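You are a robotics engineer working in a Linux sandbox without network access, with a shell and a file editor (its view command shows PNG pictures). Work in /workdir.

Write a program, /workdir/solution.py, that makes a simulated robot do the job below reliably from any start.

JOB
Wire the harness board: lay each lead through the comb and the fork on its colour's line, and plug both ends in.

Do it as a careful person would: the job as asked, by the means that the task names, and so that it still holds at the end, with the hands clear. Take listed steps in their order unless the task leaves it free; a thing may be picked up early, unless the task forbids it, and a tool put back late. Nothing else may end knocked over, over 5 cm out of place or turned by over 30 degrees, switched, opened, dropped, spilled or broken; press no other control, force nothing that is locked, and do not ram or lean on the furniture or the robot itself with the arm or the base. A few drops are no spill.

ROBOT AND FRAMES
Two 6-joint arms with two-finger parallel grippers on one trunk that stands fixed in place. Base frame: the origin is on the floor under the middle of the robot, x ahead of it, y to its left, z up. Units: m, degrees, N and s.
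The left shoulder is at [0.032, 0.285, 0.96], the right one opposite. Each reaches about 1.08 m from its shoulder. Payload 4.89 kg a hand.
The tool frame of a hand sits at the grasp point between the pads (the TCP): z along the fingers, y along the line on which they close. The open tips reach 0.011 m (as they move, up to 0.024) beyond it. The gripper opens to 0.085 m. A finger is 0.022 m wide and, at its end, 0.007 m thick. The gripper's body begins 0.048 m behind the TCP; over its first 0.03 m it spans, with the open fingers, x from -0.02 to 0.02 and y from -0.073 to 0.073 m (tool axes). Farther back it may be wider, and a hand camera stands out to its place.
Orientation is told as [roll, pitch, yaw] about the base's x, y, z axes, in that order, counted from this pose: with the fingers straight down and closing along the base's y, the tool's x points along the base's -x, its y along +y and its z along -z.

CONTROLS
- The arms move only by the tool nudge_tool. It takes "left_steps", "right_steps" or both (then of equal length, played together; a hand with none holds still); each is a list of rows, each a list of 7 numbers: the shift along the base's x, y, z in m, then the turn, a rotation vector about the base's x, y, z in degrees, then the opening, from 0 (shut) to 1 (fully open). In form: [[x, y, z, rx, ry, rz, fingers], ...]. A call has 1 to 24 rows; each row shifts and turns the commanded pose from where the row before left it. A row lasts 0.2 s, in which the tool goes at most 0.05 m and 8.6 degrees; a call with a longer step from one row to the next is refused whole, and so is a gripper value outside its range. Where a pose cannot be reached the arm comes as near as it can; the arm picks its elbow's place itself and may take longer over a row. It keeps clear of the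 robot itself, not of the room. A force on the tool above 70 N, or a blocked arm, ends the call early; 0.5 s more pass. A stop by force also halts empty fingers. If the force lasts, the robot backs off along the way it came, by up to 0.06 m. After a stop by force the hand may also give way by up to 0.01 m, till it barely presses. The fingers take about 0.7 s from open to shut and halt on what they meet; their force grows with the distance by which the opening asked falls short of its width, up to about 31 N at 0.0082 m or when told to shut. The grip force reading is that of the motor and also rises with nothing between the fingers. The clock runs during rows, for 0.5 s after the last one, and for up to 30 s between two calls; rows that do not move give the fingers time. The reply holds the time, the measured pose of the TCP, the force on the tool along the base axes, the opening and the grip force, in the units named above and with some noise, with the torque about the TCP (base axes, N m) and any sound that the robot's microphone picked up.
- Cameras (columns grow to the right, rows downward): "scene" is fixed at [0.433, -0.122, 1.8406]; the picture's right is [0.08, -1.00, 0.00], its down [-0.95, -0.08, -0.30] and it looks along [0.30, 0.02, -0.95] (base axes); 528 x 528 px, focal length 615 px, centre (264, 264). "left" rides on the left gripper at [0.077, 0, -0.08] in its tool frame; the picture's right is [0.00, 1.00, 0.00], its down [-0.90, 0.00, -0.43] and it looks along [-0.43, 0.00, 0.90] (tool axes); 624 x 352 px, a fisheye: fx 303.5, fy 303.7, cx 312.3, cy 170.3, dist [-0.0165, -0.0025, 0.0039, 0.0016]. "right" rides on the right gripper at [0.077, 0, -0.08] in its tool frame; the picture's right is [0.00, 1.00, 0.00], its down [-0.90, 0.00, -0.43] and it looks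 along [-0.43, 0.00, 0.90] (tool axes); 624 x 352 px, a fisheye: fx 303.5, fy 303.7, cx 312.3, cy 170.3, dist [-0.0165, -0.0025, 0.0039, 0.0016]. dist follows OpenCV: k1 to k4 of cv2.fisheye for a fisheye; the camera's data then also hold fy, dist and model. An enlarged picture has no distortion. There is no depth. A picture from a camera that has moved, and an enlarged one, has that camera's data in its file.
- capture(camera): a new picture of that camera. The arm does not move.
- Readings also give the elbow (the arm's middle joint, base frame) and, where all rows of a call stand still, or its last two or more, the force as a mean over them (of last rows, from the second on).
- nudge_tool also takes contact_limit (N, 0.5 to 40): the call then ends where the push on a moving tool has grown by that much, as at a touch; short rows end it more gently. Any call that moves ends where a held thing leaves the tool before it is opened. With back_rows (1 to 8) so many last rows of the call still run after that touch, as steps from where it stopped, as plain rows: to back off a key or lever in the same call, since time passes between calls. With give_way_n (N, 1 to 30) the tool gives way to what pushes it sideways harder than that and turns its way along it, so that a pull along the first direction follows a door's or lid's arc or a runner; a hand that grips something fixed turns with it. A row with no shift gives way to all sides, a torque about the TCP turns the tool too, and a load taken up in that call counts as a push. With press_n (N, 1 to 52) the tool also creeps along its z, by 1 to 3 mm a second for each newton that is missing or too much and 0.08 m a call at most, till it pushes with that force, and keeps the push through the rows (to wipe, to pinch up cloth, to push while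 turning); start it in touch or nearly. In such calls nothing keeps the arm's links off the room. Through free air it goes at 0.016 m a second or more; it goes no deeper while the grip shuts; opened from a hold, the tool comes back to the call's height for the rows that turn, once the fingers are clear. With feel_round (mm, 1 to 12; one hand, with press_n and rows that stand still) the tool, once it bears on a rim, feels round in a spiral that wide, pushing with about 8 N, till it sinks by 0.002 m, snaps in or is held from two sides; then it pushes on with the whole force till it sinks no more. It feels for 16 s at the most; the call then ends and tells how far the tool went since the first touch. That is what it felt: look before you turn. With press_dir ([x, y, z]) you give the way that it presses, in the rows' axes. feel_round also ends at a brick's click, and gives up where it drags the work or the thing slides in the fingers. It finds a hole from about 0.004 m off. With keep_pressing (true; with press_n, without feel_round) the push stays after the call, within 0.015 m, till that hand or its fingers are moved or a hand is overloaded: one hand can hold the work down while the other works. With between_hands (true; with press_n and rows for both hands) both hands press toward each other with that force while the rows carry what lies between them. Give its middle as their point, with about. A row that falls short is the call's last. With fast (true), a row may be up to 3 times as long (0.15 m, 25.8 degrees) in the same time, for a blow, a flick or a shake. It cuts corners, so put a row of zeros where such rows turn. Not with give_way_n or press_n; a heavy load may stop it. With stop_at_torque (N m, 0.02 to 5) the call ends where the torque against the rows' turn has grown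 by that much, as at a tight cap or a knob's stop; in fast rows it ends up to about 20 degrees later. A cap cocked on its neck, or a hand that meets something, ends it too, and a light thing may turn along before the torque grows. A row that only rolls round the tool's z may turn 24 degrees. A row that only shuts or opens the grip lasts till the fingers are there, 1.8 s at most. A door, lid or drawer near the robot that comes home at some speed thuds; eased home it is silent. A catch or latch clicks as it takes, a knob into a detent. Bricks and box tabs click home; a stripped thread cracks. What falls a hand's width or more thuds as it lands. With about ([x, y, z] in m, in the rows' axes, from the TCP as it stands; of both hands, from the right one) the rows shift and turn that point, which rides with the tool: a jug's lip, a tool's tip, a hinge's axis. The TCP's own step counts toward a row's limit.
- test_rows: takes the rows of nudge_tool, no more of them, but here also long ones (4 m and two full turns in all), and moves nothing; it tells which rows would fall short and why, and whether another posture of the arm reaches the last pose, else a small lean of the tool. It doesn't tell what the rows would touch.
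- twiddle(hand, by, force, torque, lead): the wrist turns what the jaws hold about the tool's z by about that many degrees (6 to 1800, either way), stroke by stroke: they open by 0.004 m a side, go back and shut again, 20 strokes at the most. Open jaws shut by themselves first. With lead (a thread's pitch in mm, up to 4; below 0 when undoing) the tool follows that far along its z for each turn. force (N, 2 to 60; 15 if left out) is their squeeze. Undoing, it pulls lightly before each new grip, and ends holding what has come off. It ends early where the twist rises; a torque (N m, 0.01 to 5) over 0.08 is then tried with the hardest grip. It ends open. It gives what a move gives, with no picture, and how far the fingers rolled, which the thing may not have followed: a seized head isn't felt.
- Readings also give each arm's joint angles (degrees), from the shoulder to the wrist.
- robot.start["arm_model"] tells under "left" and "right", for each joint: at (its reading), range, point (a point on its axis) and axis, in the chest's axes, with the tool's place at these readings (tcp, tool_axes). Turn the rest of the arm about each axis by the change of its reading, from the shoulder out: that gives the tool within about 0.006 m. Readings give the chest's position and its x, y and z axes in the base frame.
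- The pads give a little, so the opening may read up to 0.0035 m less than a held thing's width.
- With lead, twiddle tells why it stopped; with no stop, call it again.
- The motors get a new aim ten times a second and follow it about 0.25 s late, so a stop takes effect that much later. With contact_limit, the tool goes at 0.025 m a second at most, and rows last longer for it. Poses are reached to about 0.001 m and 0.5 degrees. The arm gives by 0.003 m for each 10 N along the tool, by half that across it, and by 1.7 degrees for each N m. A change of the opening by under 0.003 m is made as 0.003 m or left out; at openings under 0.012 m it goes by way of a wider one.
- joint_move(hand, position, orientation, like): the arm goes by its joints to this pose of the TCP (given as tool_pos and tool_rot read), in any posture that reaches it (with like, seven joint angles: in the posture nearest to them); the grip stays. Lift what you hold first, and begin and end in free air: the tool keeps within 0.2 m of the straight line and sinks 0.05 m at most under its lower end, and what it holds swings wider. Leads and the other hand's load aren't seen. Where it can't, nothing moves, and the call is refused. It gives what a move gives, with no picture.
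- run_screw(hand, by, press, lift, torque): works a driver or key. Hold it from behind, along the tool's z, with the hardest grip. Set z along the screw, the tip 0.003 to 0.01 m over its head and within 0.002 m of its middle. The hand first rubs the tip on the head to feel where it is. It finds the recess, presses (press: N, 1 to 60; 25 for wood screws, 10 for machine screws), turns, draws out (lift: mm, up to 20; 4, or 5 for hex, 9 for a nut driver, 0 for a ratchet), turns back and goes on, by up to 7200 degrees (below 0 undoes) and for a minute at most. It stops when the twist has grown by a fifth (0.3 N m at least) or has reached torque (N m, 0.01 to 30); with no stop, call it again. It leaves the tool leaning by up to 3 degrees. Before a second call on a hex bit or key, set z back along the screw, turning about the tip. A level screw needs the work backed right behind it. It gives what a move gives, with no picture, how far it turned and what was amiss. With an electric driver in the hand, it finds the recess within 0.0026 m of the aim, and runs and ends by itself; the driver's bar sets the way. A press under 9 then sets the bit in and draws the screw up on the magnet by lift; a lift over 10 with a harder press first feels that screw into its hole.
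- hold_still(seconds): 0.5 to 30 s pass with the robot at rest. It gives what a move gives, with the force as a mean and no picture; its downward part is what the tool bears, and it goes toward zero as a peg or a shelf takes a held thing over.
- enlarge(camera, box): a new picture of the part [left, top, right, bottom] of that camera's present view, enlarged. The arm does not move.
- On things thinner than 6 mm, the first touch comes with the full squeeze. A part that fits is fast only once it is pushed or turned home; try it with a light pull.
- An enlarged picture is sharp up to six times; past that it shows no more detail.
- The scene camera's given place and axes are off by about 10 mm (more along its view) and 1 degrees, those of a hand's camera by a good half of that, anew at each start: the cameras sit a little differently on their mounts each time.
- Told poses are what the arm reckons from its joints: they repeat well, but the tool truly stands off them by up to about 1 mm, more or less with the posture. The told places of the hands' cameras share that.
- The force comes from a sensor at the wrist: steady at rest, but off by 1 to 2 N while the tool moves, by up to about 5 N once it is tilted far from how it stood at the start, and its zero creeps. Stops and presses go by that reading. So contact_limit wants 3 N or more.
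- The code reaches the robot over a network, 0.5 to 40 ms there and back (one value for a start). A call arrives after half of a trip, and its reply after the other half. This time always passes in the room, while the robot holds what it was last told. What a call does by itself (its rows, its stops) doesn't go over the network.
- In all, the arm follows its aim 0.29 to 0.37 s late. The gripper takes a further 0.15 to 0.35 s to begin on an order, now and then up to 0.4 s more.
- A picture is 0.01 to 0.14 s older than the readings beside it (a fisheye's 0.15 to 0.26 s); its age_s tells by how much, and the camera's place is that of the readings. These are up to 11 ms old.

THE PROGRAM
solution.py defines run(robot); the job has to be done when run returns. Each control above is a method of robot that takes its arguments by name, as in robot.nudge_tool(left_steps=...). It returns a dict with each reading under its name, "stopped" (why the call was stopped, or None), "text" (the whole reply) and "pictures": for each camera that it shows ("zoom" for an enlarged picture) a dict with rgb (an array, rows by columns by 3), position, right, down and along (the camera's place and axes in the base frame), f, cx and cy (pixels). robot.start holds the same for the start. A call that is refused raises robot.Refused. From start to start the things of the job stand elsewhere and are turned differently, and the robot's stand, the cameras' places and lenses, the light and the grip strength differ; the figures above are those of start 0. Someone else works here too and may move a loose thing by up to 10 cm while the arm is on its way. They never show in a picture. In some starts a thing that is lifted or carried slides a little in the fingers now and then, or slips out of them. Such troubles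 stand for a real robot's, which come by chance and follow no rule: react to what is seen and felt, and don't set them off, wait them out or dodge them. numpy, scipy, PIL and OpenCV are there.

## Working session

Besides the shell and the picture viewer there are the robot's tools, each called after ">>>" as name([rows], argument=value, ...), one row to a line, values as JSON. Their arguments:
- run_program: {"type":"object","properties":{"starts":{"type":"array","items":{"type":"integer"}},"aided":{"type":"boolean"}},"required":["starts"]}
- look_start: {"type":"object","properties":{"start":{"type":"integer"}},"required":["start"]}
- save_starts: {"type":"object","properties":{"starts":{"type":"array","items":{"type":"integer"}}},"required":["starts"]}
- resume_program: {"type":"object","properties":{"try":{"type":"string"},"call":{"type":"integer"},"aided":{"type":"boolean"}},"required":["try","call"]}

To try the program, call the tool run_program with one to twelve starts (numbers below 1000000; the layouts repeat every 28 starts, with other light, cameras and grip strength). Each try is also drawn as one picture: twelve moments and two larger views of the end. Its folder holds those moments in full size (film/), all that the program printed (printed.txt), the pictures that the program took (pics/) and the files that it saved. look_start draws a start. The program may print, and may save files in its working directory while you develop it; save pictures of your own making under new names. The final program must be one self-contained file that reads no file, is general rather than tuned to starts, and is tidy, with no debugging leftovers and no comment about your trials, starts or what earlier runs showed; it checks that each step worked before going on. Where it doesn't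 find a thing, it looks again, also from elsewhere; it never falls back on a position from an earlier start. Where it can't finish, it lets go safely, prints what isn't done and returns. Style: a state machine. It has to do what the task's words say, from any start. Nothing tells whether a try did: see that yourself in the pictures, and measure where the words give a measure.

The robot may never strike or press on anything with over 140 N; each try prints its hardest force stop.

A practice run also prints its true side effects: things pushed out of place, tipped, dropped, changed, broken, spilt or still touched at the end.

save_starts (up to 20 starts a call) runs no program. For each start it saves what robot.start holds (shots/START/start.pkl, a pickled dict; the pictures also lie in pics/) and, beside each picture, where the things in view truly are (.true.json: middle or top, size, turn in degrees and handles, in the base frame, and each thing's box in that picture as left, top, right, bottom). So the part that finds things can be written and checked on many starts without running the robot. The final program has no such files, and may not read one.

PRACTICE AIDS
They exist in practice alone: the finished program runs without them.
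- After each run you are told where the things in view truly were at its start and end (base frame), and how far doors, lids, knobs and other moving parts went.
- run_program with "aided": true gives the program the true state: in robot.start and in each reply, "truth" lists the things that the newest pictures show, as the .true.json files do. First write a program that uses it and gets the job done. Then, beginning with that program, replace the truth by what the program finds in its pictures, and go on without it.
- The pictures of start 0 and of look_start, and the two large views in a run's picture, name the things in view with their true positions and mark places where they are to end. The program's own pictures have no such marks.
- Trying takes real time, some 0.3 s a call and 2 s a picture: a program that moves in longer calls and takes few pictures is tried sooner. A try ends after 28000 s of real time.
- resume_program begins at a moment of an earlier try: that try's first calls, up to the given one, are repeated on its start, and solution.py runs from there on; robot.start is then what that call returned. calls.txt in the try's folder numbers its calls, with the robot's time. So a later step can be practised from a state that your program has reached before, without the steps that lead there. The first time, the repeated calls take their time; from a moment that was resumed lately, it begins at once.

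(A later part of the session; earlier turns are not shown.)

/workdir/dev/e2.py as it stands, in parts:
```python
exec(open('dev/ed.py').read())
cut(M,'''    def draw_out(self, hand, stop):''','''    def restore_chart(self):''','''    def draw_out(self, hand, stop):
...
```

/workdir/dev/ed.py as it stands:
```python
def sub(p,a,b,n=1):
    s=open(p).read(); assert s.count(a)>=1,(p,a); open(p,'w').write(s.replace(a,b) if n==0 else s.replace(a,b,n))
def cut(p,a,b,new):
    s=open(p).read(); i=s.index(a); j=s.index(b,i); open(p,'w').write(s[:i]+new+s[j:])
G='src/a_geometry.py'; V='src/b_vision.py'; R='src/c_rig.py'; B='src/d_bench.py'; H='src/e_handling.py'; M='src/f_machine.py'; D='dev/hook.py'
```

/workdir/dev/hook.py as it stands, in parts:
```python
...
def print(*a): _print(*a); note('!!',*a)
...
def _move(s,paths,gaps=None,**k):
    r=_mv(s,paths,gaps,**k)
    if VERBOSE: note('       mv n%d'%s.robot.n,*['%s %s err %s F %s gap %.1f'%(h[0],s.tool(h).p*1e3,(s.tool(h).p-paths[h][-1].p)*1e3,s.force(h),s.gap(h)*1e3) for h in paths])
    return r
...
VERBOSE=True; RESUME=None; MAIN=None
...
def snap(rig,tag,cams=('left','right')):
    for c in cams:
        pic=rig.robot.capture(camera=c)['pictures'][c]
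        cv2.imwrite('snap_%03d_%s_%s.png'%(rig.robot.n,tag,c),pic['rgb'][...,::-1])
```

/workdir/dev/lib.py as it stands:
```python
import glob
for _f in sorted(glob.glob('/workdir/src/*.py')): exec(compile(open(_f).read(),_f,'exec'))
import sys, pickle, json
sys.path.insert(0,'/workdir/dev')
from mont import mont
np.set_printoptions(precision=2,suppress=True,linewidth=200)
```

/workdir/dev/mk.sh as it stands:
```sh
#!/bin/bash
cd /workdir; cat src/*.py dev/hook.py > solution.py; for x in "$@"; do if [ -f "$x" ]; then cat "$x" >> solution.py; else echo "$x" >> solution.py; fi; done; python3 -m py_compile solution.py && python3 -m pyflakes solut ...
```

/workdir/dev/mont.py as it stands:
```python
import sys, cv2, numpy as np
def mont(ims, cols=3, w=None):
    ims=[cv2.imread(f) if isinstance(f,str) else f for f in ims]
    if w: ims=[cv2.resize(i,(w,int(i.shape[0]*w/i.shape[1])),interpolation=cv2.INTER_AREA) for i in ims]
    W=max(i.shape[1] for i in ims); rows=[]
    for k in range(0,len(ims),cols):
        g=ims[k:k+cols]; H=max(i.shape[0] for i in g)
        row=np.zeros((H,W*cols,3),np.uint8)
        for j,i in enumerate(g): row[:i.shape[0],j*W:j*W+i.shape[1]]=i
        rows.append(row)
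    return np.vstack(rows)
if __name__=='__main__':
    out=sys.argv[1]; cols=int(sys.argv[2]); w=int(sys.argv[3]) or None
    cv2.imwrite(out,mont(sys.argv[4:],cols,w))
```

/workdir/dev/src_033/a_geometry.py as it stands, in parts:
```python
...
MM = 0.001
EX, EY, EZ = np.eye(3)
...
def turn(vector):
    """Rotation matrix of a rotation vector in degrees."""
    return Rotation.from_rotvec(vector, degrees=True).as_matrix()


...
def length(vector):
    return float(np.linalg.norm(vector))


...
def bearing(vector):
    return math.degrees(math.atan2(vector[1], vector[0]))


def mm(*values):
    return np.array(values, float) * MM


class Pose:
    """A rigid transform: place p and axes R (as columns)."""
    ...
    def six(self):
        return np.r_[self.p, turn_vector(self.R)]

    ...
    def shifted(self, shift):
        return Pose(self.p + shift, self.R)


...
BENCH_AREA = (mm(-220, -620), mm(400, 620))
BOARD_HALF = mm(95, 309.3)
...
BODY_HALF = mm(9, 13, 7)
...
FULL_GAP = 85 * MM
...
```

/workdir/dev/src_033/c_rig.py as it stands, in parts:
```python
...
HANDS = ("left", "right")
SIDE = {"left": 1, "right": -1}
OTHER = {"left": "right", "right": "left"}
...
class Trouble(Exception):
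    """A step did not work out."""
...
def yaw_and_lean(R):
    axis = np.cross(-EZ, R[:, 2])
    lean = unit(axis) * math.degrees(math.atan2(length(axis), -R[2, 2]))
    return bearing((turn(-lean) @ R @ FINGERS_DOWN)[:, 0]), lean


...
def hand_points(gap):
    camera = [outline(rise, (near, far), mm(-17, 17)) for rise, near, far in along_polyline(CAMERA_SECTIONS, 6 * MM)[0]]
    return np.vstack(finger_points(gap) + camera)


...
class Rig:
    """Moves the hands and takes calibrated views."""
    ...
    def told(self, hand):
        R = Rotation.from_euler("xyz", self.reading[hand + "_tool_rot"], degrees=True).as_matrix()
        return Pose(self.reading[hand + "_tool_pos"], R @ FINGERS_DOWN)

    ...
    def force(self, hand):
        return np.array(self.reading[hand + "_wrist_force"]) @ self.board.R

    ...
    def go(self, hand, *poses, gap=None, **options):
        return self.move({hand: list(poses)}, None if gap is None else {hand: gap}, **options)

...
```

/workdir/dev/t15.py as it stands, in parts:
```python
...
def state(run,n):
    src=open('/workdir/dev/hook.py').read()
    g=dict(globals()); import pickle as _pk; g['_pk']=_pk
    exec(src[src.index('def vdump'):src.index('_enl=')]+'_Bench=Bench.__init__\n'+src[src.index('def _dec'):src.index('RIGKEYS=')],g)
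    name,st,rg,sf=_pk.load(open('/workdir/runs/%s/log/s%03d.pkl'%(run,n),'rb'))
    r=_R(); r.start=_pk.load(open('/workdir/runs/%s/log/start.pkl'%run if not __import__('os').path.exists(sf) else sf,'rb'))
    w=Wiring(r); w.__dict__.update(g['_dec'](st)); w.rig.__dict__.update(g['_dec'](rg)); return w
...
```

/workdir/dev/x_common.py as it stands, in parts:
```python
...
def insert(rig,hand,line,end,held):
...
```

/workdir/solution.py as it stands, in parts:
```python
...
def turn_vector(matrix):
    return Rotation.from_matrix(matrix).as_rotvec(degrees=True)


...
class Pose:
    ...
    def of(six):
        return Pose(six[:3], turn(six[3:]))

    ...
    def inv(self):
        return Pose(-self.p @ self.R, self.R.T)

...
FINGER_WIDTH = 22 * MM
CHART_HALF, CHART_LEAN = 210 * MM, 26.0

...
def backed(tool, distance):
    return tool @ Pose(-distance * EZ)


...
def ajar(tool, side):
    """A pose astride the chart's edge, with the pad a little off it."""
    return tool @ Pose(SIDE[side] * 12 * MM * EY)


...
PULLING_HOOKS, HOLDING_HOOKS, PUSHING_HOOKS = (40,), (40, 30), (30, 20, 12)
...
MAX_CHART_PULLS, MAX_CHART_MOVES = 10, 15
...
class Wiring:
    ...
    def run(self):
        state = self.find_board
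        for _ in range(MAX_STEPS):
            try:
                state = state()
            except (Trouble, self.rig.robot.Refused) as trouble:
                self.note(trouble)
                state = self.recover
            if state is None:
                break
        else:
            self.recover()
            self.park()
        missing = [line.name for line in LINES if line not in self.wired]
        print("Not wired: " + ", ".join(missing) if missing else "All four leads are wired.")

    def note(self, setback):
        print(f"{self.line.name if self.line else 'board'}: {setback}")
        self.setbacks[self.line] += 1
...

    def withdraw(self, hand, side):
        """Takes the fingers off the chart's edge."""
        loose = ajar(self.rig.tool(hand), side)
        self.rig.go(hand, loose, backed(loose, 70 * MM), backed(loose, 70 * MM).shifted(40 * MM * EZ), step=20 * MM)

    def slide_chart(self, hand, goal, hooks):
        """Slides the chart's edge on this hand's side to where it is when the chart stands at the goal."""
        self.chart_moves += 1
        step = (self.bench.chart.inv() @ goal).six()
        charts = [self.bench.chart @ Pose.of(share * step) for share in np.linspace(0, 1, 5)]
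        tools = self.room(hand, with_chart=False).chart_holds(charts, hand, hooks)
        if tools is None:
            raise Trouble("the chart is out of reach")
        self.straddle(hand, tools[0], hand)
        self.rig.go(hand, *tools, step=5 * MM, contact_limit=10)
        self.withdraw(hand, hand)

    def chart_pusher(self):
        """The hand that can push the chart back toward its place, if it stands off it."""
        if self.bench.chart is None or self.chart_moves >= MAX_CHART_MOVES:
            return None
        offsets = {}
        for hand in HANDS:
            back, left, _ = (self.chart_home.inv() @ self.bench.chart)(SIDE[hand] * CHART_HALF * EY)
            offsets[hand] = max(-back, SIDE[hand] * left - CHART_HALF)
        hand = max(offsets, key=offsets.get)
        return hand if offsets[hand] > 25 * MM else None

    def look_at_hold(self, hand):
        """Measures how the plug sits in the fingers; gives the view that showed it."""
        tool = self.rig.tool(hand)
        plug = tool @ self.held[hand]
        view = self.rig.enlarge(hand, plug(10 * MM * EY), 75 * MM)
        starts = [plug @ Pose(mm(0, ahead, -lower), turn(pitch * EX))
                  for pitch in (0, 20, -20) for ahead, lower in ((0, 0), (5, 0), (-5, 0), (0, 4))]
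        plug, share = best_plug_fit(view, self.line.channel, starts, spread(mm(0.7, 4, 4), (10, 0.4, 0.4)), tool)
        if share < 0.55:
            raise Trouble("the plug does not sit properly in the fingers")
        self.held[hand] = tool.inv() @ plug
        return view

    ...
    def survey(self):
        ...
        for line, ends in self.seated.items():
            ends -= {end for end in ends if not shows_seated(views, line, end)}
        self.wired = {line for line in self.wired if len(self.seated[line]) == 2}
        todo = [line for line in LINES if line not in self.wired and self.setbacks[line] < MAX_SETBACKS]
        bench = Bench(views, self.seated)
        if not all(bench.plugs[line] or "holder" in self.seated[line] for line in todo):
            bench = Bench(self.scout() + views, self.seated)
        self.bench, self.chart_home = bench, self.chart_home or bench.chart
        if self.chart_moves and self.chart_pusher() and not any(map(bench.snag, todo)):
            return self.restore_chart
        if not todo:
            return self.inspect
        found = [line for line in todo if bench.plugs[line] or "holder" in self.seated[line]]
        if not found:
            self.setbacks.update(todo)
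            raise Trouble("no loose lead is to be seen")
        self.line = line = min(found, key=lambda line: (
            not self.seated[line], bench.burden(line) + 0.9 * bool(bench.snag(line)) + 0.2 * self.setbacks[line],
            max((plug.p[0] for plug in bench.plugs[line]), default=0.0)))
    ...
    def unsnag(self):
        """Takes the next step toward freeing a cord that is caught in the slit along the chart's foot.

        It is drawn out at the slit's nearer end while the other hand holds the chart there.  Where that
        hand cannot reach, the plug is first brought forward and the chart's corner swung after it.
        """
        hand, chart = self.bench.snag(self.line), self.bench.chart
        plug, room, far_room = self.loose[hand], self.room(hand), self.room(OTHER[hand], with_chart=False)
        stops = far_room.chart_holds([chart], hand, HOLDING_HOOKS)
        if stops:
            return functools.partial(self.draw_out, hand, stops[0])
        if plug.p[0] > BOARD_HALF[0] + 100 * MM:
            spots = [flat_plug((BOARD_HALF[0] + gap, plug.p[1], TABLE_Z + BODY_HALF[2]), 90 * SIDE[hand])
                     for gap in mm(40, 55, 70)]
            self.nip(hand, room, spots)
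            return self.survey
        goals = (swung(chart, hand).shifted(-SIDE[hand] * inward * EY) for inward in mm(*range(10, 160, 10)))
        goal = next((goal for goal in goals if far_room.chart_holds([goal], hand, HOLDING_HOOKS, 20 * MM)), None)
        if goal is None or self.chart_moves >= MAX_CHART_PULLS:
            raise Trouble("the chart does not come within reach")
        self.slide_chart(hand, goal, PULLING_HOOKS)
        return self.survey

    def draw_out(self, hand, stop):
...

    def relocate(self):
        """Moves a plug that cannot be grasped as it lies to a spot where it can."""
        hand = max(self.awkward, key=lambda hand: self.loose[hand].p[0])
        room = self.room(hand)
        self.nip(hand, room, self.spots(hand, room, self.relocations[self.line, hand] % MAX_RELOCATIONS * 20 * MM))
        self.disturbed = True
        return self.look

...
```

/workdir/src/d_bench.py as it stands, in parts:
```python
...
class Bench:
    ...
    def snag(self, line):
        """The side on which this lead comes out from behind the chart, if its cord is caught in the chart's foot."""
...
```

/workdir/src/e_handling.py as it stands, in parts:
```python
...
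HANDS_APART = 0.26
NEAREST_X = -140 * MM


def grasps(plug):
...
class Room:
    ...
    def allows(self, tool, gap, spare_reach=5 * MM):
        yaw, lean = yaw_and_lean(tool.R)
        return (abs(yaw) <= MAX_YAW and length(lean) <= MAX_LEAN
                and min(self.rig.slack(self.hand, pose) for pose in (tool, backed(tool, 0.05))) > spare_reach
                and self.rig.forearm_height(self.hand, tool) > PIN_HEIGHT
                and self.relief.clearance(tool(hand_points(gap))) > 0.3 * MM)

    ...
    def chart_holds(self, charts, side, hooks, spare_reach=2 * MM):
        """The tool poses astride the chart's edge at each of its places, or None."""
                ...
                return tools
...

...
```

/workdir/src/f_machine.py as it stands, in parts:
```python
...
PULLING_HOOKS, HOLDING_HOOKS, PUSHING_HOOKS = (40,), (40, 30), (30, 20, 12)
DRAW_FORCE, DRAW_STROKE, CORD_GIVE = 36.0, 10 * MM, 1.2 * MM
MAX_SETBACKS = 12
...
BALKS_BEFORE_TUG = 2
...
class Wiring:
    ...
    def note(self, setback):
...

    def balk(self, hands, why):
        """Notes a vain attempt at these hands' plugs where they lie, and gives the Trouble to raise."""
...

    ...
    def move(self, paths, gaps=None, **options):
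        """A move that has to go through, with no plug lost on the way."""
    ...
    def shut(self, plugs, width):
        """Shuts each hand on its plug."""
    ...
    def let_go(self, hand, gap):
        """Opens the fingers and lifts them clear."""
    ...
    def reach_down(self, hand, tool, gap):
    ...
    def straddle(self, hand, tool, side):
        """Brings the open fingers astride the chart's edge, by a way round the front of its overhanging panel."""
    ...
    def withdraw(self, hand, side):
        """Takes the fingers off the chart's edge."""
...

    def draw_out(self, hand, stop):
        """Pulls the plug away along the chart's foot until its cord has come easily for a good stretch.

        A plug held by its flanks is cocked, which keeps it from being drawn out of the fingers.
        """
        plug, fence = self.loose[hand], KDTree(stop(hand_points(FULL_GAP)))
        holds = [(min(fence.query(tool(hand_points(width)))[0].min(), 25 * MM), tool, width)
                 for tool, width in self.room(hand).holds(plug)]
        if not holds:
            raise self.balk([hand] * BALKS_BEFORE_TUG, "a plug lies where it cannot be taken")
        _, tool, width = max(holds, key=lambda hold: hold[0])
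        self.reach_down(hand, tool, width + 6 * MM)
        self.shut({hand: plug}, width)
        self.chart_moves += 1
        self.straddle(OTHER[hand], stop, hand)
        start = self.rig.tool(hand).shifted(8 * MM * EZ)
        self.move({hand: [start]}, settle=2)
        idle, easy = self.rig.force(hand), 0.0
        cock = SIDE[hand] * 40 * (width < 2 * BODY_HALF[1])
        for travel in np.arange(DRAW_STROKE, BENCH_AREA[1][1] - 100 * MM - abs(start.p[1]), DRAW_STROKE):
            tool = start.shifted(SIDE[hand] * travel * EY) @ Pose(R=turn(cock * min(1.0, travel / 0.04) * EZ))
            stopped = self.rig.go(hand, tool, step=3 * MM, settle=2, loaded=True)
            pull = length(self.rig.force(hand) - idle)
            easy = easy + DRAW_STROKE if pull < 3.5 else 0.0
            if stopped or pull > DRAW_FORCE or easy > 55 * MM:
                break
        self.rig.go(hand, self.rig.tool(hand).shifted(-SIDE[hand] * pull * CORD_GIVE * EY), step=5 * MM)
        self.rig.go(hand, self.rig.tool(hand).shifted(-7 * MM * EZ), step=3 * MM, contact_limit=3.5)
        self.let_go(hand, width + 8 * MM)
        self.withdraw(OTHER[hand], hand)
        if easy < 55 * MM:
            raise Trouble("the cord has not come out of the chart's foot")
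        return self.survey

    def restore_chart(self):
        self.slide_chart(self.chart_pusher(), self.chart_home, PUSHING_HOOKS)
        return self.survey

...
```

```bash
cd /workdir && python3 - <<'EOF'
exec(open('dev/ed.py').read())
cut(M,'    def draw_out(self, hand, stop):','    def restore_chart(self):','''    def draw_out(self, hand, stop):
        """Pulls the plug away along the chart's foot until its cord has come easily for a good stretch."""
        plug, room, fence = self.loose[hand], self.room(hand), KDTree(stop(hand_points(FULL_GAP)))
        holds = [(min(fence.query(tool(hand_points(width)))[0].min(), 25 * MM), tool, width)
                 for tool, width in room.holds(plug)]
        plans = ((tool, width, room.way_out(tool, plug, width, fence))
                 for _, tool, width in sorted(holds, key=lambda hold: -hold[0]))
        tool, width, way = next((plan for plan in plans if plan[2]), (None, None, None))
        if way is None:
            raise self.balk([hand] * BALKS_BEFORE_TUG, "a plug lies where it cannot be taken")
        self.reach_down(hand, tool, width + 6 * MM)
        self.shut({hand: plug}, width)
        self.chart_moves += 1
        self.straddle(OTHER[hand], stop, hand)
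        self.move({hand: way[:1]}, settle=2)
        idle, easy = self.rig.force(hand), 0.0
        for pose in way[1:]:
            stopped = self.rig.go(hand, pose, step=3 * MM, settle=2, loaded=True)
            pull = length(self.rig.force(hand) - idle)
            easy = easy + DRAW_STROKE if pull < 3.5 else 0.0
            if stopped or pull > DRAW_FORCE or easy > 55 * MM:
                break
        eased = self.rig.tool(hand).shifted(-SIDE[hand] * pull * CORD_GIVE * EY)
        down = Pose((max(tool.p[0], eased.p[0]), eased.p[1], tool.p[2]), eased.R)
        self.rig.go(hand, eased, down.shifted(8 * MM * EZ), step=5 * MM)
        self.rig.go(hand, down, step=3 * MM, contact_limit=3.5)
        self.let_go(hand, width + 8 * MM)
        self.withdraw(OTHER[hand], hand)
        if easy < 55 * MM:
            raise Trouble("the cord has not come out of the chart's foot")
        return self.survey

''')
sub(M,'DRAW_FORCE, DRAW_STROKE, CORD_GIVE = 36.0, 10 * MM, 1.2 * MM','DRAW_FORCE, CORD_GIVE = 36.0, 1.2 * MM')
sub(H,'NEAREST_X = -140 * MM\n','NEAREST_X = -140 * MM\nDRAW_STROKE = 10 * MM\n')
s=open(H).read()
s+='''
    def way_out(self, tool, plug, width, fence):
        """Poses, a stroke apart, that draw the held plug outward as near to the board as there is room; or None.

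        The fence holds the points of the other hand.  A plug held by its flanks is cocked on the
        way, which keeps it from being drawn out of the fingers.
        """
        side = SIDE[self.hand]
        cock = side * 40 * (width < 2 * BODY_HALF[1])
        travels = np.arange(0.0, BENCH_AREA[1][1] - 100 * MM - abs(tool.p[1]), DRAW_STROKE)
        for x in BOARD_HALF[0] + mm(10, 18, 26, 34, 45):
            way = [tool.shifted((share * (x - plug.p[0]), side * travel, (8 + 14 * share) * MM)) @ Pose(R=turn(cock * share * EZ))
                   for travel, share in zip(travels, np.minimum(1.0, travels / 0.05))]
            if all(self.allows(pose, width) and fence.query(pose(hand_points(width)))[0].min() > 10 * MM for pose in way):
                return way
        return None
'''
open(H,'w').write(s)
EOF
cat > dev/t20.py <<'EOF'
exec(open('/workdir/dev/t15.py').read().split("if __name__")[0])
import time
w=state(sys.argv[1],int(sys.argv[2])); hand=w.bench.snag(w.line)
far=w.room(OTHER[hand],with_chart=False); stop=far.chart_holds([w.bench.chart],hand,HOLDING_HOOKS)[0]
fence=KDTree(stop(hand_points(FULL_GAP))); plug=w.loose[hand]; print(plug.p*1e3,bearing(plug.R[:,1]),stop.p*1e3,yaw_and_lean(stop.R),w.bench.chart.six())
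room=w.room(hand)
for tool,width in list(room.holds(plug))[::3]:
    t=time.time(); way=room.way_out(tool,plug,width,fence)
    y,l=yaw_and_lean(tool.R); print(round(width*1e3),round(y),l.round(),round(fence.query(tool(hand_points(width)))[0].min()*1e3), way and (way[-1].p-tool.p+plug.p)*1e3, round(time.time()-t,2))
EOF
python3 dev/t20.py 032_start5 220; python3 dev/t20.py 031_start3 319
```

```text
[ 167.4  -175.85   -3.95] -80.02277523311061 [143.39 -43.59  41.26] (7.264773727892396, array([  4.43, -34.72,   0.  ])) [  0.23   0.11  -0.01   0.     0.   -32.74]
26 10 [ 3.  0. -0.] 3 None 0.02
26 10 [ 3.  0. -0.] 3 None 0.01
18 -80 [ 0. -0.  0.] 2 None 0.02
18 100 [ 0. -0.  0.] 12 None 0.02
18 -80 [ 7.  1. -0.] 3 None 0.01
18 100 [-7. -1.  0.] 8 None 0.01
18 100 [ 7.  1. -0.] 26 None 0.02
18 -80 [ 7.  1. -0.] 3 None 0.01
26 10 [ 4. -6.  0.] 3 None 0.01
18 100 [-7. -1.  0.] 6 None 0.01
18 -80 [14.  2. -0.] 6 [ 105.   -505.85   18.05] 0.02
18 100 [-14.  -3.   0.] 7 None 0.01
18 100 [ 7.  1. -0.] 33 None 0.02
26 10 [  5. -13.   0.] 2 None 0.01
18 -80 [14.  2. -0.] 7 [ 105.   -505.85   18.05] 0.02
26 10 [  5. -13.   0.] 3 None 0.01
18 100 [14.  2. -0.] 32 None 0.02
18 -80 [14.  2. -0.] 7 [ 105.   -505.85   18.05] 0.02
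18 100 [14.  2. -0.] 29 None 0.02
26 9 [  6. -20.   0.] 3 None 0.01
26 9 [  7. -27.   0.] 4 None 0.01
18 100 [21.  3. -0.] 48 None 0.02
18 -80 [21.  3. -0.] 14 [ 105.   -515.85   18.05] 0.02
18 100 [21.  3. -0.] 37 None 0.02
26 9 [  7. -27.   0.] 3 None 0.01
26 9 [  9. -34.   0.] 6 None 0.01
18 100 [28.  5. -0.] 56 None 0.02
18 -80 [28.  5. -0.] 23 [ 105.   -505.85   18.05] 0.02
26 9 [  9. -34.   0.] 5 None 0.01
26 9 [  9. -34.   0.] 6 None 0.01
18 100 [35.  6. -0.] 53 None 0.02
[126.04 170.52  -4.29] 97.46982515117902 [144.2   43.54  41.26] (-7.571076812153075, array([ -4.61, -34.69,   0.  ])) [ 0.23 -0.11 -0.01  0.    0.   32.43]
26 8 [-1. -7.  0.] 2 None 0.02
26 8 [-1. -7.  0.] 1 None 0.01
26 8 [  0. -14.   0.] 2 None 0.01
18 98 [-14.  -1.   0.] 5 None 0.01
26 8 [  1. -21.   0.] 2 None 0.01
18 98 [-14.  -1.   0.] 4 [105.   500.52  17.71] 0.02
26 8 [  1. -21.   0.] 1 None 0.01
18 98 [-21.  -2.   0.] 10 [105.   510.52  17.71] 0.02
26 8 [  1. -21.   0.] 2 None 0.01
18 -82 [-21.  -2.   0.] 35 [113.   500.52  17.71] 0.02
18 98 [-21.  -2.   0.] 12 [113.   500.52  17.71] 0.02
26 8 [  2. -28.   0.] 2 None 0.01
26 8 [  2. -28.   0.] 2 None 0.01
18 -82 [-35.  -3.   0.] 43 [129.   500.52  17.71] 0.03
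18 98 [-35.  -3.   0.] 28 [129.   500.52  17.71] 0.03
18 -82 [-35.  -3.   0.] 39 [121.   500.52  17.71] 0.03
26 8 [  3. -35.   0.] 4 None 0.01
18 -82 [-42.  -4.   0.] 47 None 0.03
18 -82 [-42.  -4.   0.] 45 None 0.03
18 -82 [-49.  -5.   0.] 50 None 0.01
```

```bash
cd /workdir && python3 - <<'EOF'
exec(open('dev/ed.py').read())
sub(H,'cock = side * 40 * (width < 2 * BODY_HALF[1])','cock = math.copysign(40, yaw_and_lean(tool.R)[0]) * (width < 2 * BODY_HALF[1])')
EOF
python3 dev/t20.py 032_start5 220 | grep -v None; python3 dev/t20.py 031_start3 319 | grep -v None
cat > dev/x15.py <<'EOF'
ABORT=100; TMAX=5000
_mv3=Rig.move
_k=[0]
def _m(s,paths,gaps=None,**k):
    r=_mv3(s,paths,gaps,**k)
    if k.get('step')==3*MM and k.get('loaded'):
        _k[0]+=1
        if _k[0]%2==0: snap(s,'d',('scene',FAR))
    return r
Rig.move=_m
_cnt=[0]
def STOP(name,w):
    if name=='survey': _cnt[0]+=1
    return name in('look','restore_chart') and _cnt[0]>=1
_d=_dec
def _dec(t):
    r=_d(t)
    if isinstance(r,dict) and 'balks' in r and not isinstance(r['balks'],list): r['balks']=[]
    return r
EOF
bash dev/mk.sh dev/x15.py "FAR='left'" "RESUME=('032_start5',220,'unsnag')"
```

```text
[ 167.4  -175.85   -3.95] -80.02277523311061 [143.39 -43.59  41.26] (7.264773727892396, array([  4.43, -34.72,   0.  ])) [  0.23   0.11  -0.01   0.     0.   -32.74]
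18 100 [ 0. -0.  0.] 12 [ 113.   -515.85   18.05] 0.02
18 100 [ 7.  1. -0.] 26 [ 113.   -515.85   18.05] 0.02
18 -80 [14.  2. -0.] 6 [ 105.   -505.85   18.05] 0.02
18 100 [ 7.  1. -0.] 33 [ 105.   -505.85   18.05] 0.02
18 -80 [14.  2. -0.] 7 [ 105.   -505.85   18.05] 0.02
18 100 [14.  2. -0.] 32 [ 113.   -515.85   18.05] 0.02
18 -80 [14.  2. -0.] 7 [ 105.   -505.85   18.05] 0.02
18 100 [14.  2. -0.] 29 [ 113.   -515.85   18.05] 0.02
18 100 [21.  3. -0.] 48 [ 105.   -505.85   18.05] 0.02
18 -80 [21.  3. -0.] 14 [ 105.   -515.85   18.05] 0.02
18 100 [21.  3. -0.] 37 [ 113.   -515.85   18.05] 0.02
18 100 [28.  5. -0.] 56 [ 105.   -505.85   18.05] 0.02
18 -80 [28.  5. -0.] 23 [ 105.   -505.85   18.05] 0.02
[126.04 170.52  -4.29] 97.46982515117902 [144.2   43.54  41.26] (-7.571076812153075, array([ -4.61, -34.69,   0.  ])) [ 0.23 -0.11 -0.01  0.    0.   32.43]
18 98 [-14.  -1.   0.] 4 [105.   500.52  17.71] 0.02
18 98 [-21.  -2.   0.] 10 [105.   510.52  17.71] 0.02
18 -82 [-21.  -2.   0.] 35 [105.   500.52  17.71] 0.02
18 98 [-21.  -2.   0.] 12 [113.   500.52  17.71] 0.03
18 -82 [-35.  -3.   0.] 43 [105.   500.52  17.71] 0.02
18 98 [-35.  -3.   0.] 28 [129.   500.52  17.71] 0.03
18 -82 [-35.  -3.   0.] 39 [105.   500.52  17.71] 0.02
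18 -82 [-42.  -4.   0.] 47 [113.   500.52  17.71] 0.02
18 -82 [-42.  -4.   0.] 45 [113.   500.52  17.71] 0.02
```

>>> resume_program(try="032_start5", call=220)

```text
start 5: the program ran to its end; ended at 349 s after 50 calls; force stops 0; side effects: none; picture: runs/034_start5/film.png
truly, at the start (base frame, m): sensor lead middle [0.943, -0.073, 0.743]; lead plug middle [0.942, 0.171, 0.747], turned 0.0 degrees; lead plug middle [0.944, -0.318, 0.747], turned -180.0 degrees; sensor lead middle [1.002, -0.056, 0.745]; lead plug middle [0.98, 0.225, 0.747], turned 5.0 degrees; lead plug middle [1.028, -0.335, 0.748], turned 178.0 degrees; sensor lead middle [0.898, 0.051, 0.743]; lead plug middle [0.878, 0.333, 0.747], turned 4.0 degrees; lead plug middle [0.918, -0.23, 0.747], turned -176.0 degrees; sensor lead middle [0.652, 0.053, 0.743]; lead plug middle [0.653, 0.298, 0.747], turned 0.0 degrees; lead plug middle [0.651, -0.191, 0.747], turned 180.0 degrees
truly, at the end (base frame, m): sensor lead middle [0.834, -0.032, 0.759]; lead plug middle [0.838, 0.192, 0.772], turned 0.0 degrees; lead plug middle [0.846, -0.227, 0.772], turned -180.0 degrees; sensor lead middle [0.906, -0.094, 0.743]; lead plug middle [0.963, 0.165, 0.747], turned -36.0 degrees; lead plug middle [0.942, -0.368, 0.747], turned -175.0 degrees; sensor lead middle [0.772, -0.073, 0.758]; lead plug middle [0.758, 0.192, 0.772], turned 0.0 degrees; lead plug middle [0.755, -0.302, 0.772], turned 180.0 degrees; sensor lead middle [0.721, -0.031, 0.758]; lead plug middle [0.718, 0.192, 0.772], turned 0.0 degrees; lead plug middle [0.71, -0.227, 0.772], turned -180.0 degrees
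```

```bash
cd /workdir && cat runs/034_start5/out.txt | cut -c1-150; cat > dev/sn.py <<'EOF'
import cv2,glob,sys,numpy as np
sys.path.insert(0,'/workdir/dev')
from mont import mont
fs=sorted(glob.glob('/workdir/runs/%s/snap_*%s.png'%(sys.argv[1],sys.argv[2])))
ims=[cv2.imread(f) for f in fs]
if sys.argv[2]=='scene': ims=[cv2.resize(i[:330,:],None,fx=1.2,fy=1.2) for i in ims]
for f,i in zip(fs,ims): cv2.putText(i,f.split('snap_')[1][:3],(5,20),0,0.7,(0,0,255),2)
cv2.imwrite('/workdir/view/%s.png'%(sys.argv[4] if len(sys.argv)>4 else 'a'),mont(ims,int(sys.argv[3]),None))
EOF
python3 dev/sn.py 034_start5 scene 3
```

```text
== n220 t0 unsnag blue
== n220 t0 draw_out blue
       mv n221 r [ 168.3 -181.4   35. ] err [ 0.3 -0.8  0.4] F [0.4 0.9 0. ] gap 24.8
       mv n222 r [ 168.4 -178.7   16.7] err [ 0.7 -0.3  0. ] F [0.2 0.2 0.2] gap 24.8
       mv n223 r [ 168.4 -178.8   17. ] err [-0.  -0.1  0.3] F [0.4 0.1 0.9] gap 17.9
       mv n224 l [105.2 -60.7  98.7] err [ 0.1 -0.1  0.1] F [1.1 2.  0.6] gap 85.2
       mv n225 l [146.7 -55.5  40.9] err [ 1.8  0.  -0.4] F [0.8 2.1 0.6] gap 85.2
       mv n226 r [ 166.9 -178.3   26.1] err [-0.9  0.3 -0.6] F [0.6 0.2 0. ] gap 17.9
       mv n227 r [ 157.3 -188.7   29.5] err [ 0.4 -0.1  0. ] F [ 0.   2.1 -0.6] gap 17.9
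       mv n228 r [ 146.4 -196.1   32.3] err [0.4 2.5 0. ] F [ 0.   7.9 -1.5] gap 17.9
       mv n231 r [ 135.4 -205.9   34.5] err [ 0.2  2.8 -0.6] F [ 1.1 10.2 -1.9] gap 17.9
       mv n232 r [ 124.8 -215.8   38.6] err [0.6 2.8 0.7] F [ 1.8 10.4 -2.5] gap 17.9
       mv n235 r [ 114.  -226.8   41.3] err [0.7 1.8 0.6] F [ 1.7  8.2 -1.8] gap 17.9
       mv n236 r [ 114.7 -238.    41.7] err [1.4 0.6 1. ] F [ 1.   4.9 -1.1] gap 17.9
       mv n239 r [ 114.  -247.6   41.4] err [0.6 1.  0.7] F [ 0.9  5.3 -1.2] gap 17.9
       mv n240 r [ 114.  -257.    41.3] err [0.6 1.6 0.6] F [ 1.6  6.6 -1.4] gap 17.9
       mv n243 r [ 114.4 -265.2   40.7] err [1.  3.4 0. ] F [ 2.2 11.7 -2.5] gap 17.9
       mv n244 r [ 114.3 -280.    42.3] err [ 0.9 -1.4  1.6] F [-0.2  0.3  0.1] gap 17.9
       mv n247 r [ 114.2 -290.    41.9] err [ 0.8 -1.4  1.2] F [0.4 0.5 0.2] gap 17.9
       mv n248 r [ 114.1 -299.8   42. ] err [ 0.7 -1.2  1.3] F [0.6 0.8 0.1] gap 17.9
       mv n251 r [ 113.8 -309.4   41.6] err [ 0.5 -0.8  0.9] F [0.2 0.5 0.1] gap 17.9
       mv n252 r [ 113.9 -319.7   41.2] err [ 0.6 -1.1  0.5] F [0.4 0.5 0.2] gap 17.9
       mv n255 r [ 113.9 -329.8   42.1] err [ 0.6 -1.2  1.4] F [0.4 0.4 0.2] gap 17.9
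       mv n256 r [ 168.2 -330.6   27. ] err [ 0.5 -1.2  0.3] F [0.  0.3 0.3] gap 17.9
       mv n257 r [ 168.4 -330.    18.7] err [ 0.7 -0.6  0. ] F [0.2 0.6 0. ] gap 17.9
       mv n258 r [ 168.4 -330.    18.8] err [-0.  -0.   0.1] F [0.3 0.1 0.2] gap 26.0
       mv n259 r [ 168.1 -333.1   85.1] err [-0.6 -0.   0.1] F [-0.3  0.4 -0.2] gap 26.0
       mv n260 l [146.8 -63.8  41. ] err [ 38.4   9.  -96.6] F [ 1.3  1.8 -0.4] gap 85.2
== n260 t343 survey blue
       mv n261 l [-397.8  550.1  298.5] err [ 0.8 -0.2 -1. ] F [0.3 0.8 0.1] gap 24.8 r [-400.2 -449.6  300. ] err [-0.5  0.1  0.5] F [ 0.4 -0.   0.4]
   bench {'blue': ([[185, 215, 54], [164, -319, -84]], 0.0)} chart [227.5 173.5 -37.1] []
== n270 t348 restore_chart 
ABORT
```

View /workdir/view/a.png

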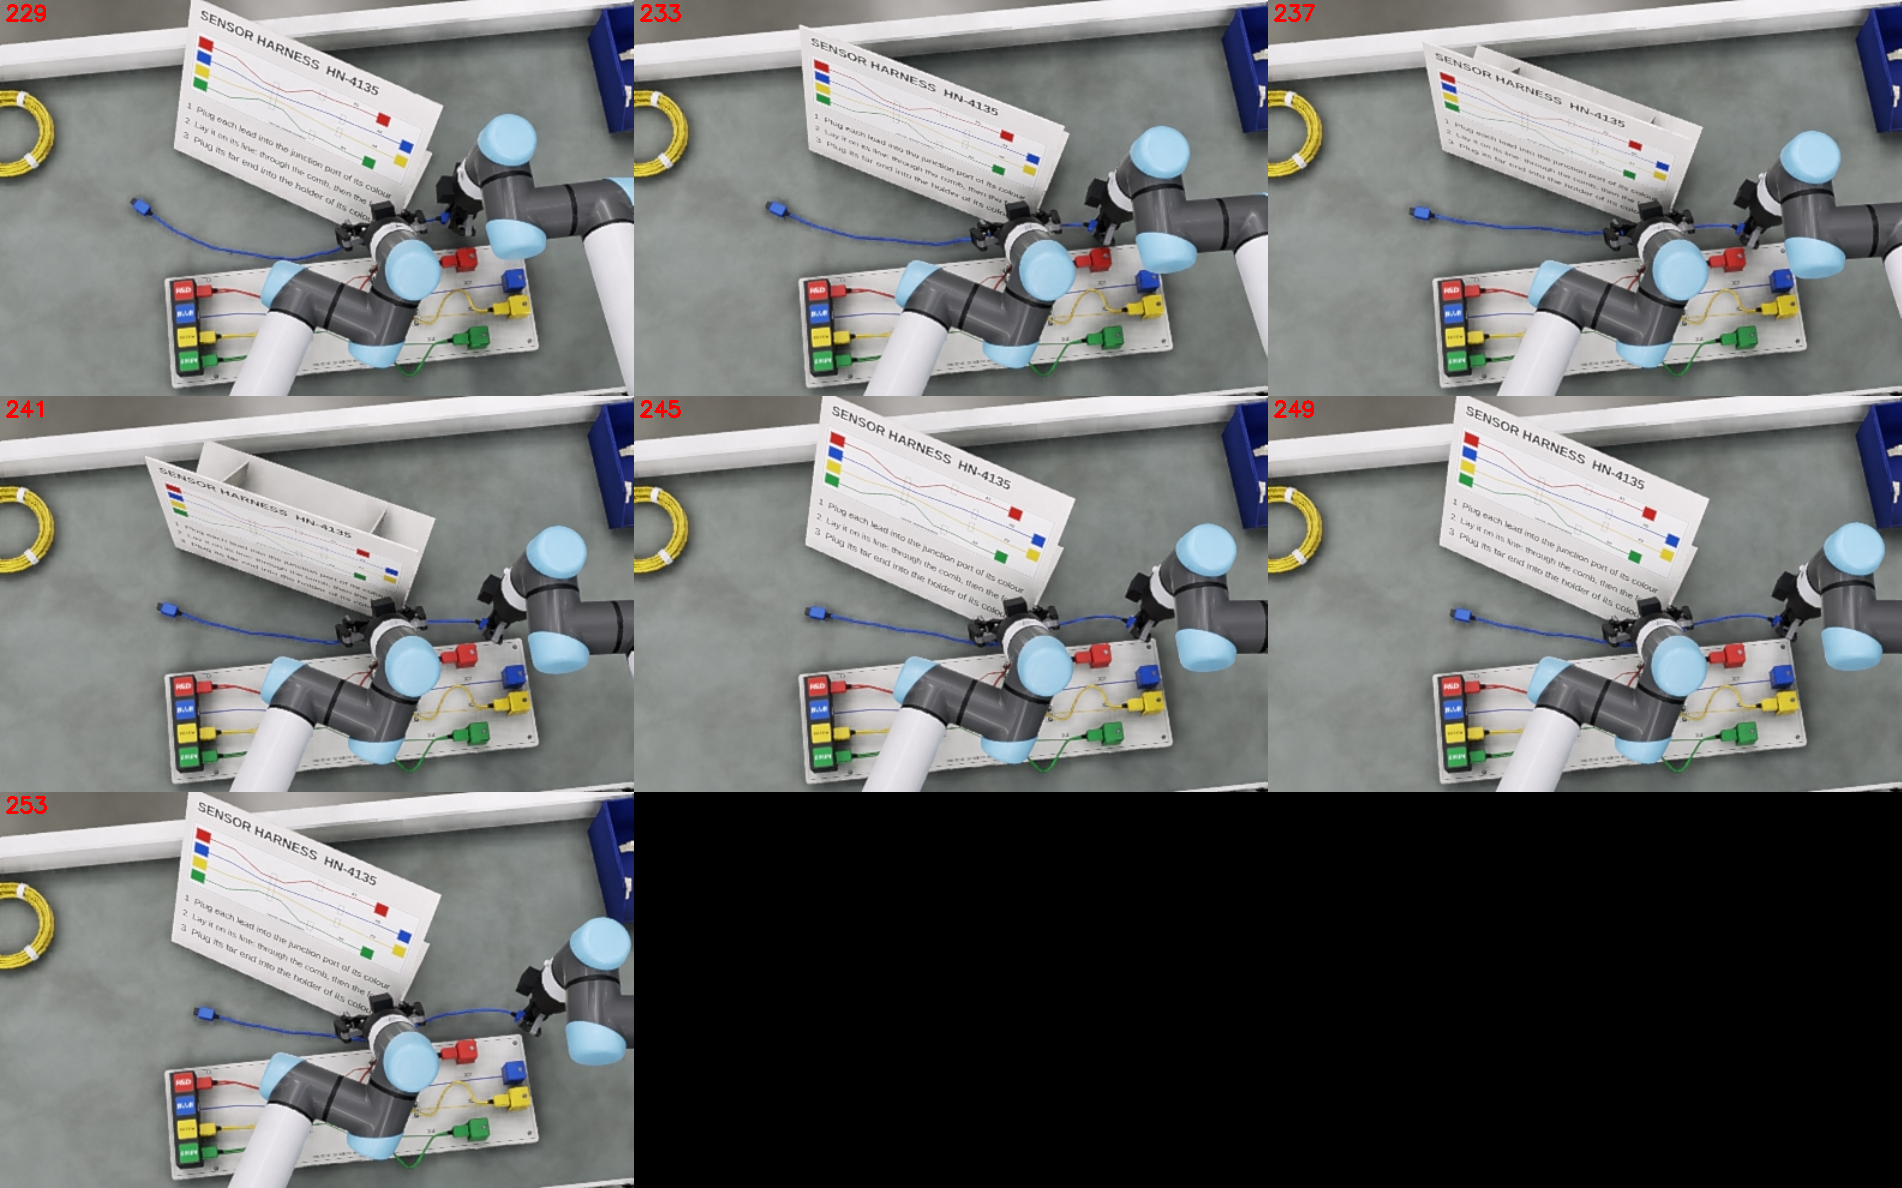

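```bash
cd /workdir && tail -18 runs/034_start5/calls.txt | cut -c1-700 | head -9; ls runs/034_start5 | head -30
```

```text
253 333.6 s capture
254 333.6 s capture
255 335.5 s nudge_tool
256 338.8 s nudge_tool
257 340.1 s nudge_tool
258 341.4 s nudge_tool
259 342.5 s nudge_tool
260 343.4 s nudge_tool
261 348.3 s nudge_tool
calls.txt
film
film.png
log
out.txt
pics
printed.txt
snap_229_d_scene.png
snap_230_d_left.png
snap_233_d_scene.png
snap_234_d_left.png
snap_237_d_scene.png
snap_238_d_left.png
snap_241_d_scene.png
snap_242_d_left.png
snap_245_d_scene.png
snap_246_d_left.png
snap_249_d_scene.png
snap_250_d_left.png
snap_253_d_scene.png
snap_254_d_left.png
solution.py
```

```bash
cd /workdir && python3 - <<'EOF'
exec(open('dev/ed.py').read())
sub(D,"    if VERBOSE: note('       mv","    if r and 'fell short' in r: note('      TEXT',s.reading['text'][:400])\n    if VERBOSE: note('       mv")
EOF
cat > dev/x16.py <<'EOF'
_d=_dec
def _dec(t):
    r=_d(t)
    if isinstance(r,dict) and 'balks' in r and not isinstance(r['balks'],list): r['balks']=[]
    return r
def MAIN(w):
    w.rig.reading=w.rig.robot.start; w.rig.aim={h:w.rig.told(h) for h in HANDS}; w.rig.opening={'left':1.0,'right':26/85}
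    note(w.rig.reading['text'])
    w.withdraw('left','right'); note(w.rig.reading['text'])
RESUME=('034_start5',220)
EOF
bash dev/mk.sh dev/x16.py
```

```text
(no output)
```

>>> resume_program(try="034_start5", call=259)

```text
start 5: the program ran to its end; ended at 345 s after 1 calls; force stops 0; side effects: none; picture: runs/035_start5/film.png
truly, at the start (base frame, m): sensor lead middle [0.943, -0.073, 0.743]; lead plug middle [0.942, 0.171, 0.747], turned 0.0 degrees; lead plug middle [0.944, -0.318, 0.747], turned -180.0 degrees; sensor lead middle [1.002, -0.056, 0.745]; lead plug middle [0.98, 0.225, 0.747], turned 5.0 degrees; lead plug middle [1.028, -0.335, 0.748], turned 178.0 degrees; sensor lead middle [0.898, 0.051, 0.743]; lead plug middle [0.878, 0.333, 0.747], turned 4.0 degrees; lead plug middle [0.918, -0.23, 0.747], turned -176.0 degrees; sensor lead middle [0.652, 0.053, 0.743]; lead plug middle [0.653, 0.298, 0.747], turned 0.0 degrees; lead plug middle [0.651, -0.191, 0.747], turned 180.0 degrees
truly, at the end (base frame, m): sensor lead middle [0.834, -0.032, 0.759]; lead plug middle [0.838, 0.192, 0.772], turned 0.0 degrees; lead plug middle [0.846, -0.227, 0.772], turned -180.0 degrees; sensor lead middle [0.927, -0.109, 0.743]; lead plug middle [0.961, 0.16, 0.747], turned -20.0 degrees; lead plug middle [0.946, -0.379, 0.747], turned 168.0 degrees; sensor lead middle [0.772, -0.073, 0.758]; lead plug middle [0.758, 0.192, 0.772], turned 0.0 degrees; lead plug middle [0.755, -0.302, 0.772], turned 180.0 degrees; sensor lead middle [0.721, -0.031, 0.758]; lead plug middle [0.718, 0.192, 0.772], turned 0.0 degrees; lead plug middle [0.71, -0.227, 0.772], turned -180.0 degrees; wiring chart middle [1.087, 0.003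, 0.873], turned -121.0 degrees; parts bin middle [1.15, -0.62, 0.79], turned -88.0 degrees; harness clip middle [1.21, -0.618, 0.752], turned -82.0 degrees
```

```bash
cd /workdir && cat runs/035_start5/out.txt | cut -c1-600
```

```text
clock: 342.5
left_tool_pos: [0.9258, -0.1053, 0.7912]
left_tool_rot: [0.1, -35.0, 7.4]
left_wrist_force: [1.4, 2.1, 0.4]
left_wrist_torque: [-0.29, 0.19, -0.17]
left_finger_gap: 0.0852
left_grip_force: 0.0
left_joint angles: [28.3, 85.4, 0.0, 12.6, 127.6, 109.6, 30.5]
left_elbow: [0.43, 0.2131, 0.994]
right_tool_pos: [0.9476, -0.383, 0.8359]
right_tool_rot: [4.2, -5.8, 60.2]
right_wrist_force: [-0.3, 0.4, -0.2]
right_wrist_torque: [-0.07, -0.04, 0.0]
right_finger_gap: 0.026
right_grip_force: 0.0
right_joint angles: [-8.2, 67.1, 0.0, 29.6, 95.0, 83.1, -68.7]
right_elbow: [0.4493, -0.4691, 1.1249]
right joints allow a turn about the tool's z of: [240.0, -100.0]
chest position: [0.0002, 0.0, 0.9602]
chest axes: [[1.0, 0.0, 0.0], [0.0, 1.0, 0.0], [0.0, 0.0, 1.0]]
      TEXT clock: 344.6
left_tool_pos: [0.9261, -0.1137, 0.7913]
left_tool_rot: [0.0, -35.0, 7.4]
left_wrist_force: [1.5, 2.0, 0.4]
left_wrist_torque: [-0.27, 0.21, -0.17]
left_finger_gap: 0.0852
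left_grip_force: 0.1
left_joint angles: [28.7, 90.7, 0.0, 1.5, 121.7, 109.8, 30.9]
left_elbow: [0.4288, 0.2099, 0.9551]
left hand out of reach, approached as far as the arm can: row 1 (row 1: joint 3 at its end (1 i
       mv n221 l [146.8 -64.   40.8] err [ 38.6   8.7 -97.2] F [1.5 2.  0.4] gap 85.2
clock: 344.6
left_tool_pos: [0.9261, -0.1137, 0.7913]
left_tool_rot: [0.0, -35.0, 7.4]
left_wrist_force: [1.5, 2.0, 0.4]
left_wrist_torque: [-0.27, 0.21, -0.17]
left_finger_gap: 0.0852
left_grip_force: 0.1
left_joint angles: [28.7, 90.7, 0.0, 1.5, 121.7, 109.8, 30.9]
left_elbow: [0.4288, 0.2099, 0.9551]
left hand out of reach, approached as far as the arm can: row 1 (row 1: joint 3 at its end (1 is at the shoulder); short by 0.004 m and 0.0 degrees)
right_tool_pos: [0.9477, -0.3827, 0.8361]
right_tool_rot: [4.2, -5.7, 60.2]
right_wrist_force: [0.0, -0.1, -0.2]
right_wrist_torque: [0.0, 0.0, -0.01]
right_finger_gap: 0.026
right_grip_force: 0.1
right_joint angles: [-8.1, 67.2, 0.0, 29.5, 94.9, 83.1, -68.7]
right_elbow: [0.4493, -0.4691, 1.1249]
left joints allow a turn about the tool's z of: [200.0, -140.0]
chest position: [0.0003, 0.0, 0.9602]
chest axes: [[1.0, 0.0, -0.0001], [0.0, 1.0, 0.0], [0.0001, 0.0, 1.0]]
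end n221 t345 cpu 2
```

```bash
cd /workdir && python3 - <<'EOF'
exec(open('dev/ed.py').read())
cut(M,'    def withdraw(self, hand, side):','    def look_at_hold(self, hand):','''    def withdraw(self, hand, side):
        """Takes the fingers off the chart's edge."""
        loose = backed(ajar(self.rig.tool(hand), side), 12 * MM)
        clear = backed(loose, 60 * MM)
        self.move({hand: [loose, clear, clear.shifted(40 * MM * EZ)]}, step=20 * MM)

    def chart_way(self, hand, goal, hooks):
        """Tool poses that slide the chart's edge on this hand's side toward a goal, as far as there is reach."""
        room, chart = self.room(hand, with_chart=False), self.bench.chart
        step = (chart.inv() @ goal).six()
        ways = (room.chart_holds([chart @ Pose.of(share * step) for share in np.linspace(0, far, 5)], hand, hooks)
                for far in (1.0, 0.75, 0.5, 0.3))
        return next(filter(None, ways), None)

    def chart_off_home(self):
        """Whether the chart has been moved by the robot and stands well off its place."""
        if not self.chart_moves or self.bench.chart is None:
            return False
        off = self.chart_home.inv() @ self.bench.chart
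        return length(off(CHART_MIDDLE) - CHART_MIDDLE) > 25 * MM or length(turn_vector(off.R)) > 12

    def chart_push(self):
        """A hand and its way to push the chart back toward its place, or None."""
        offsets = {}
        for hand in HANDS:
            back, left, _ = (self.chart_home.inv() @ self.bench.chart)(SIDE[hand] * CHART_HALF * EY)
            offsets[hand] = max(-back, SIDE[hand] * left - CHART_HALF)
        pushes = ((hand, self.chart_way(hand, self.chart_home, PUSHING_HOOKS))
                  for hand in sorted(HANDS, key=offsets.get, reverse=True) if offsets[hand] > 15 * MM)
        return next((push for push in pushes if push[1]), None)

''')
sub(M,'''        if self.chart_moves and self.chart_pusher() and not any(map(bench.snag, todo)):
            return self.restore_chart
''','''        if self.chart_off_home() and self.chart_moves < MAX_CHART_MOVES and not any(map(bench.snag, todo)):
            push = self.chart_push()
            if push:
                return functools.partial(self.slide_chart, *push)
''')
sub(M,'''        if goal is None or self.chart_moves >= MAX_CHART_PULLS:
            raise Trouble("the chart does not come within reach")
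        self.slide_chart(hand, goal, PULLING_HOOKS)
        return self.survey
''','''        way = goal and self.chart_way(hand, goal, PULLING_HOOKS)
        if way is None or self.chart_moves >= MAX_CHART_PULLS:
            raise Trouble("the chart does not come within reach")
        return functools.partial(self.slide_chart, hand, way)
''')
cut(M,'    def restore_chart(self):','    def relocate(self):','''    def slide_chart(self, hand, way):
        """Slides the chart along the table by its edge on this hand's side."""
        self.chart_moves += 1
        self.straddle(hand, way[0], hand)
        self.rig.go(hand, *way, step=5 * MM, contact_limit=10)
        self.withdraw(hand, hand)
        return self.survey

''')
sub(M,'''        print("Not wired: " + ", ".join(missing) if missing else "All four leads are wired.")
''','''        print("Not wired: " + ", ".join(missing) if missing else "All four leads are wired.")
        if self.chart_off_home():
            print("The wiring chart is not back in its place.")
''')
sub(G,'CHART_HALF, CHART_LEAN = 210 * MM, 26.0','CHART_HALF, CHART_LEAN, CHART_MIDDLE = 210 * MM, 26.0, mm(70, 0, 0)')
sub(D,"'restore_chart'","'slide_chart'")
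EOF
cat > dev/x17.py <<'EOF'
_mv3=Rig.move
_k=[0]
def _m(s,paths,gaps=None,**k):
    r=_mv3(s,paths,gaps,**k)
    if k.get('step')==3*MM and k.get('loaded'):
        _k[0]+=1
        if _k[0]%2==0: snap(s,'d',('scene',))
    return r
Rig.move=_m
EOF
bash dev/mk.sh dev/x17.py "ABORT=8" "TMAX=1200"; python3 -c "import ast;ast.parse(open('solution.py').read())"
```

```text
(no output)
```

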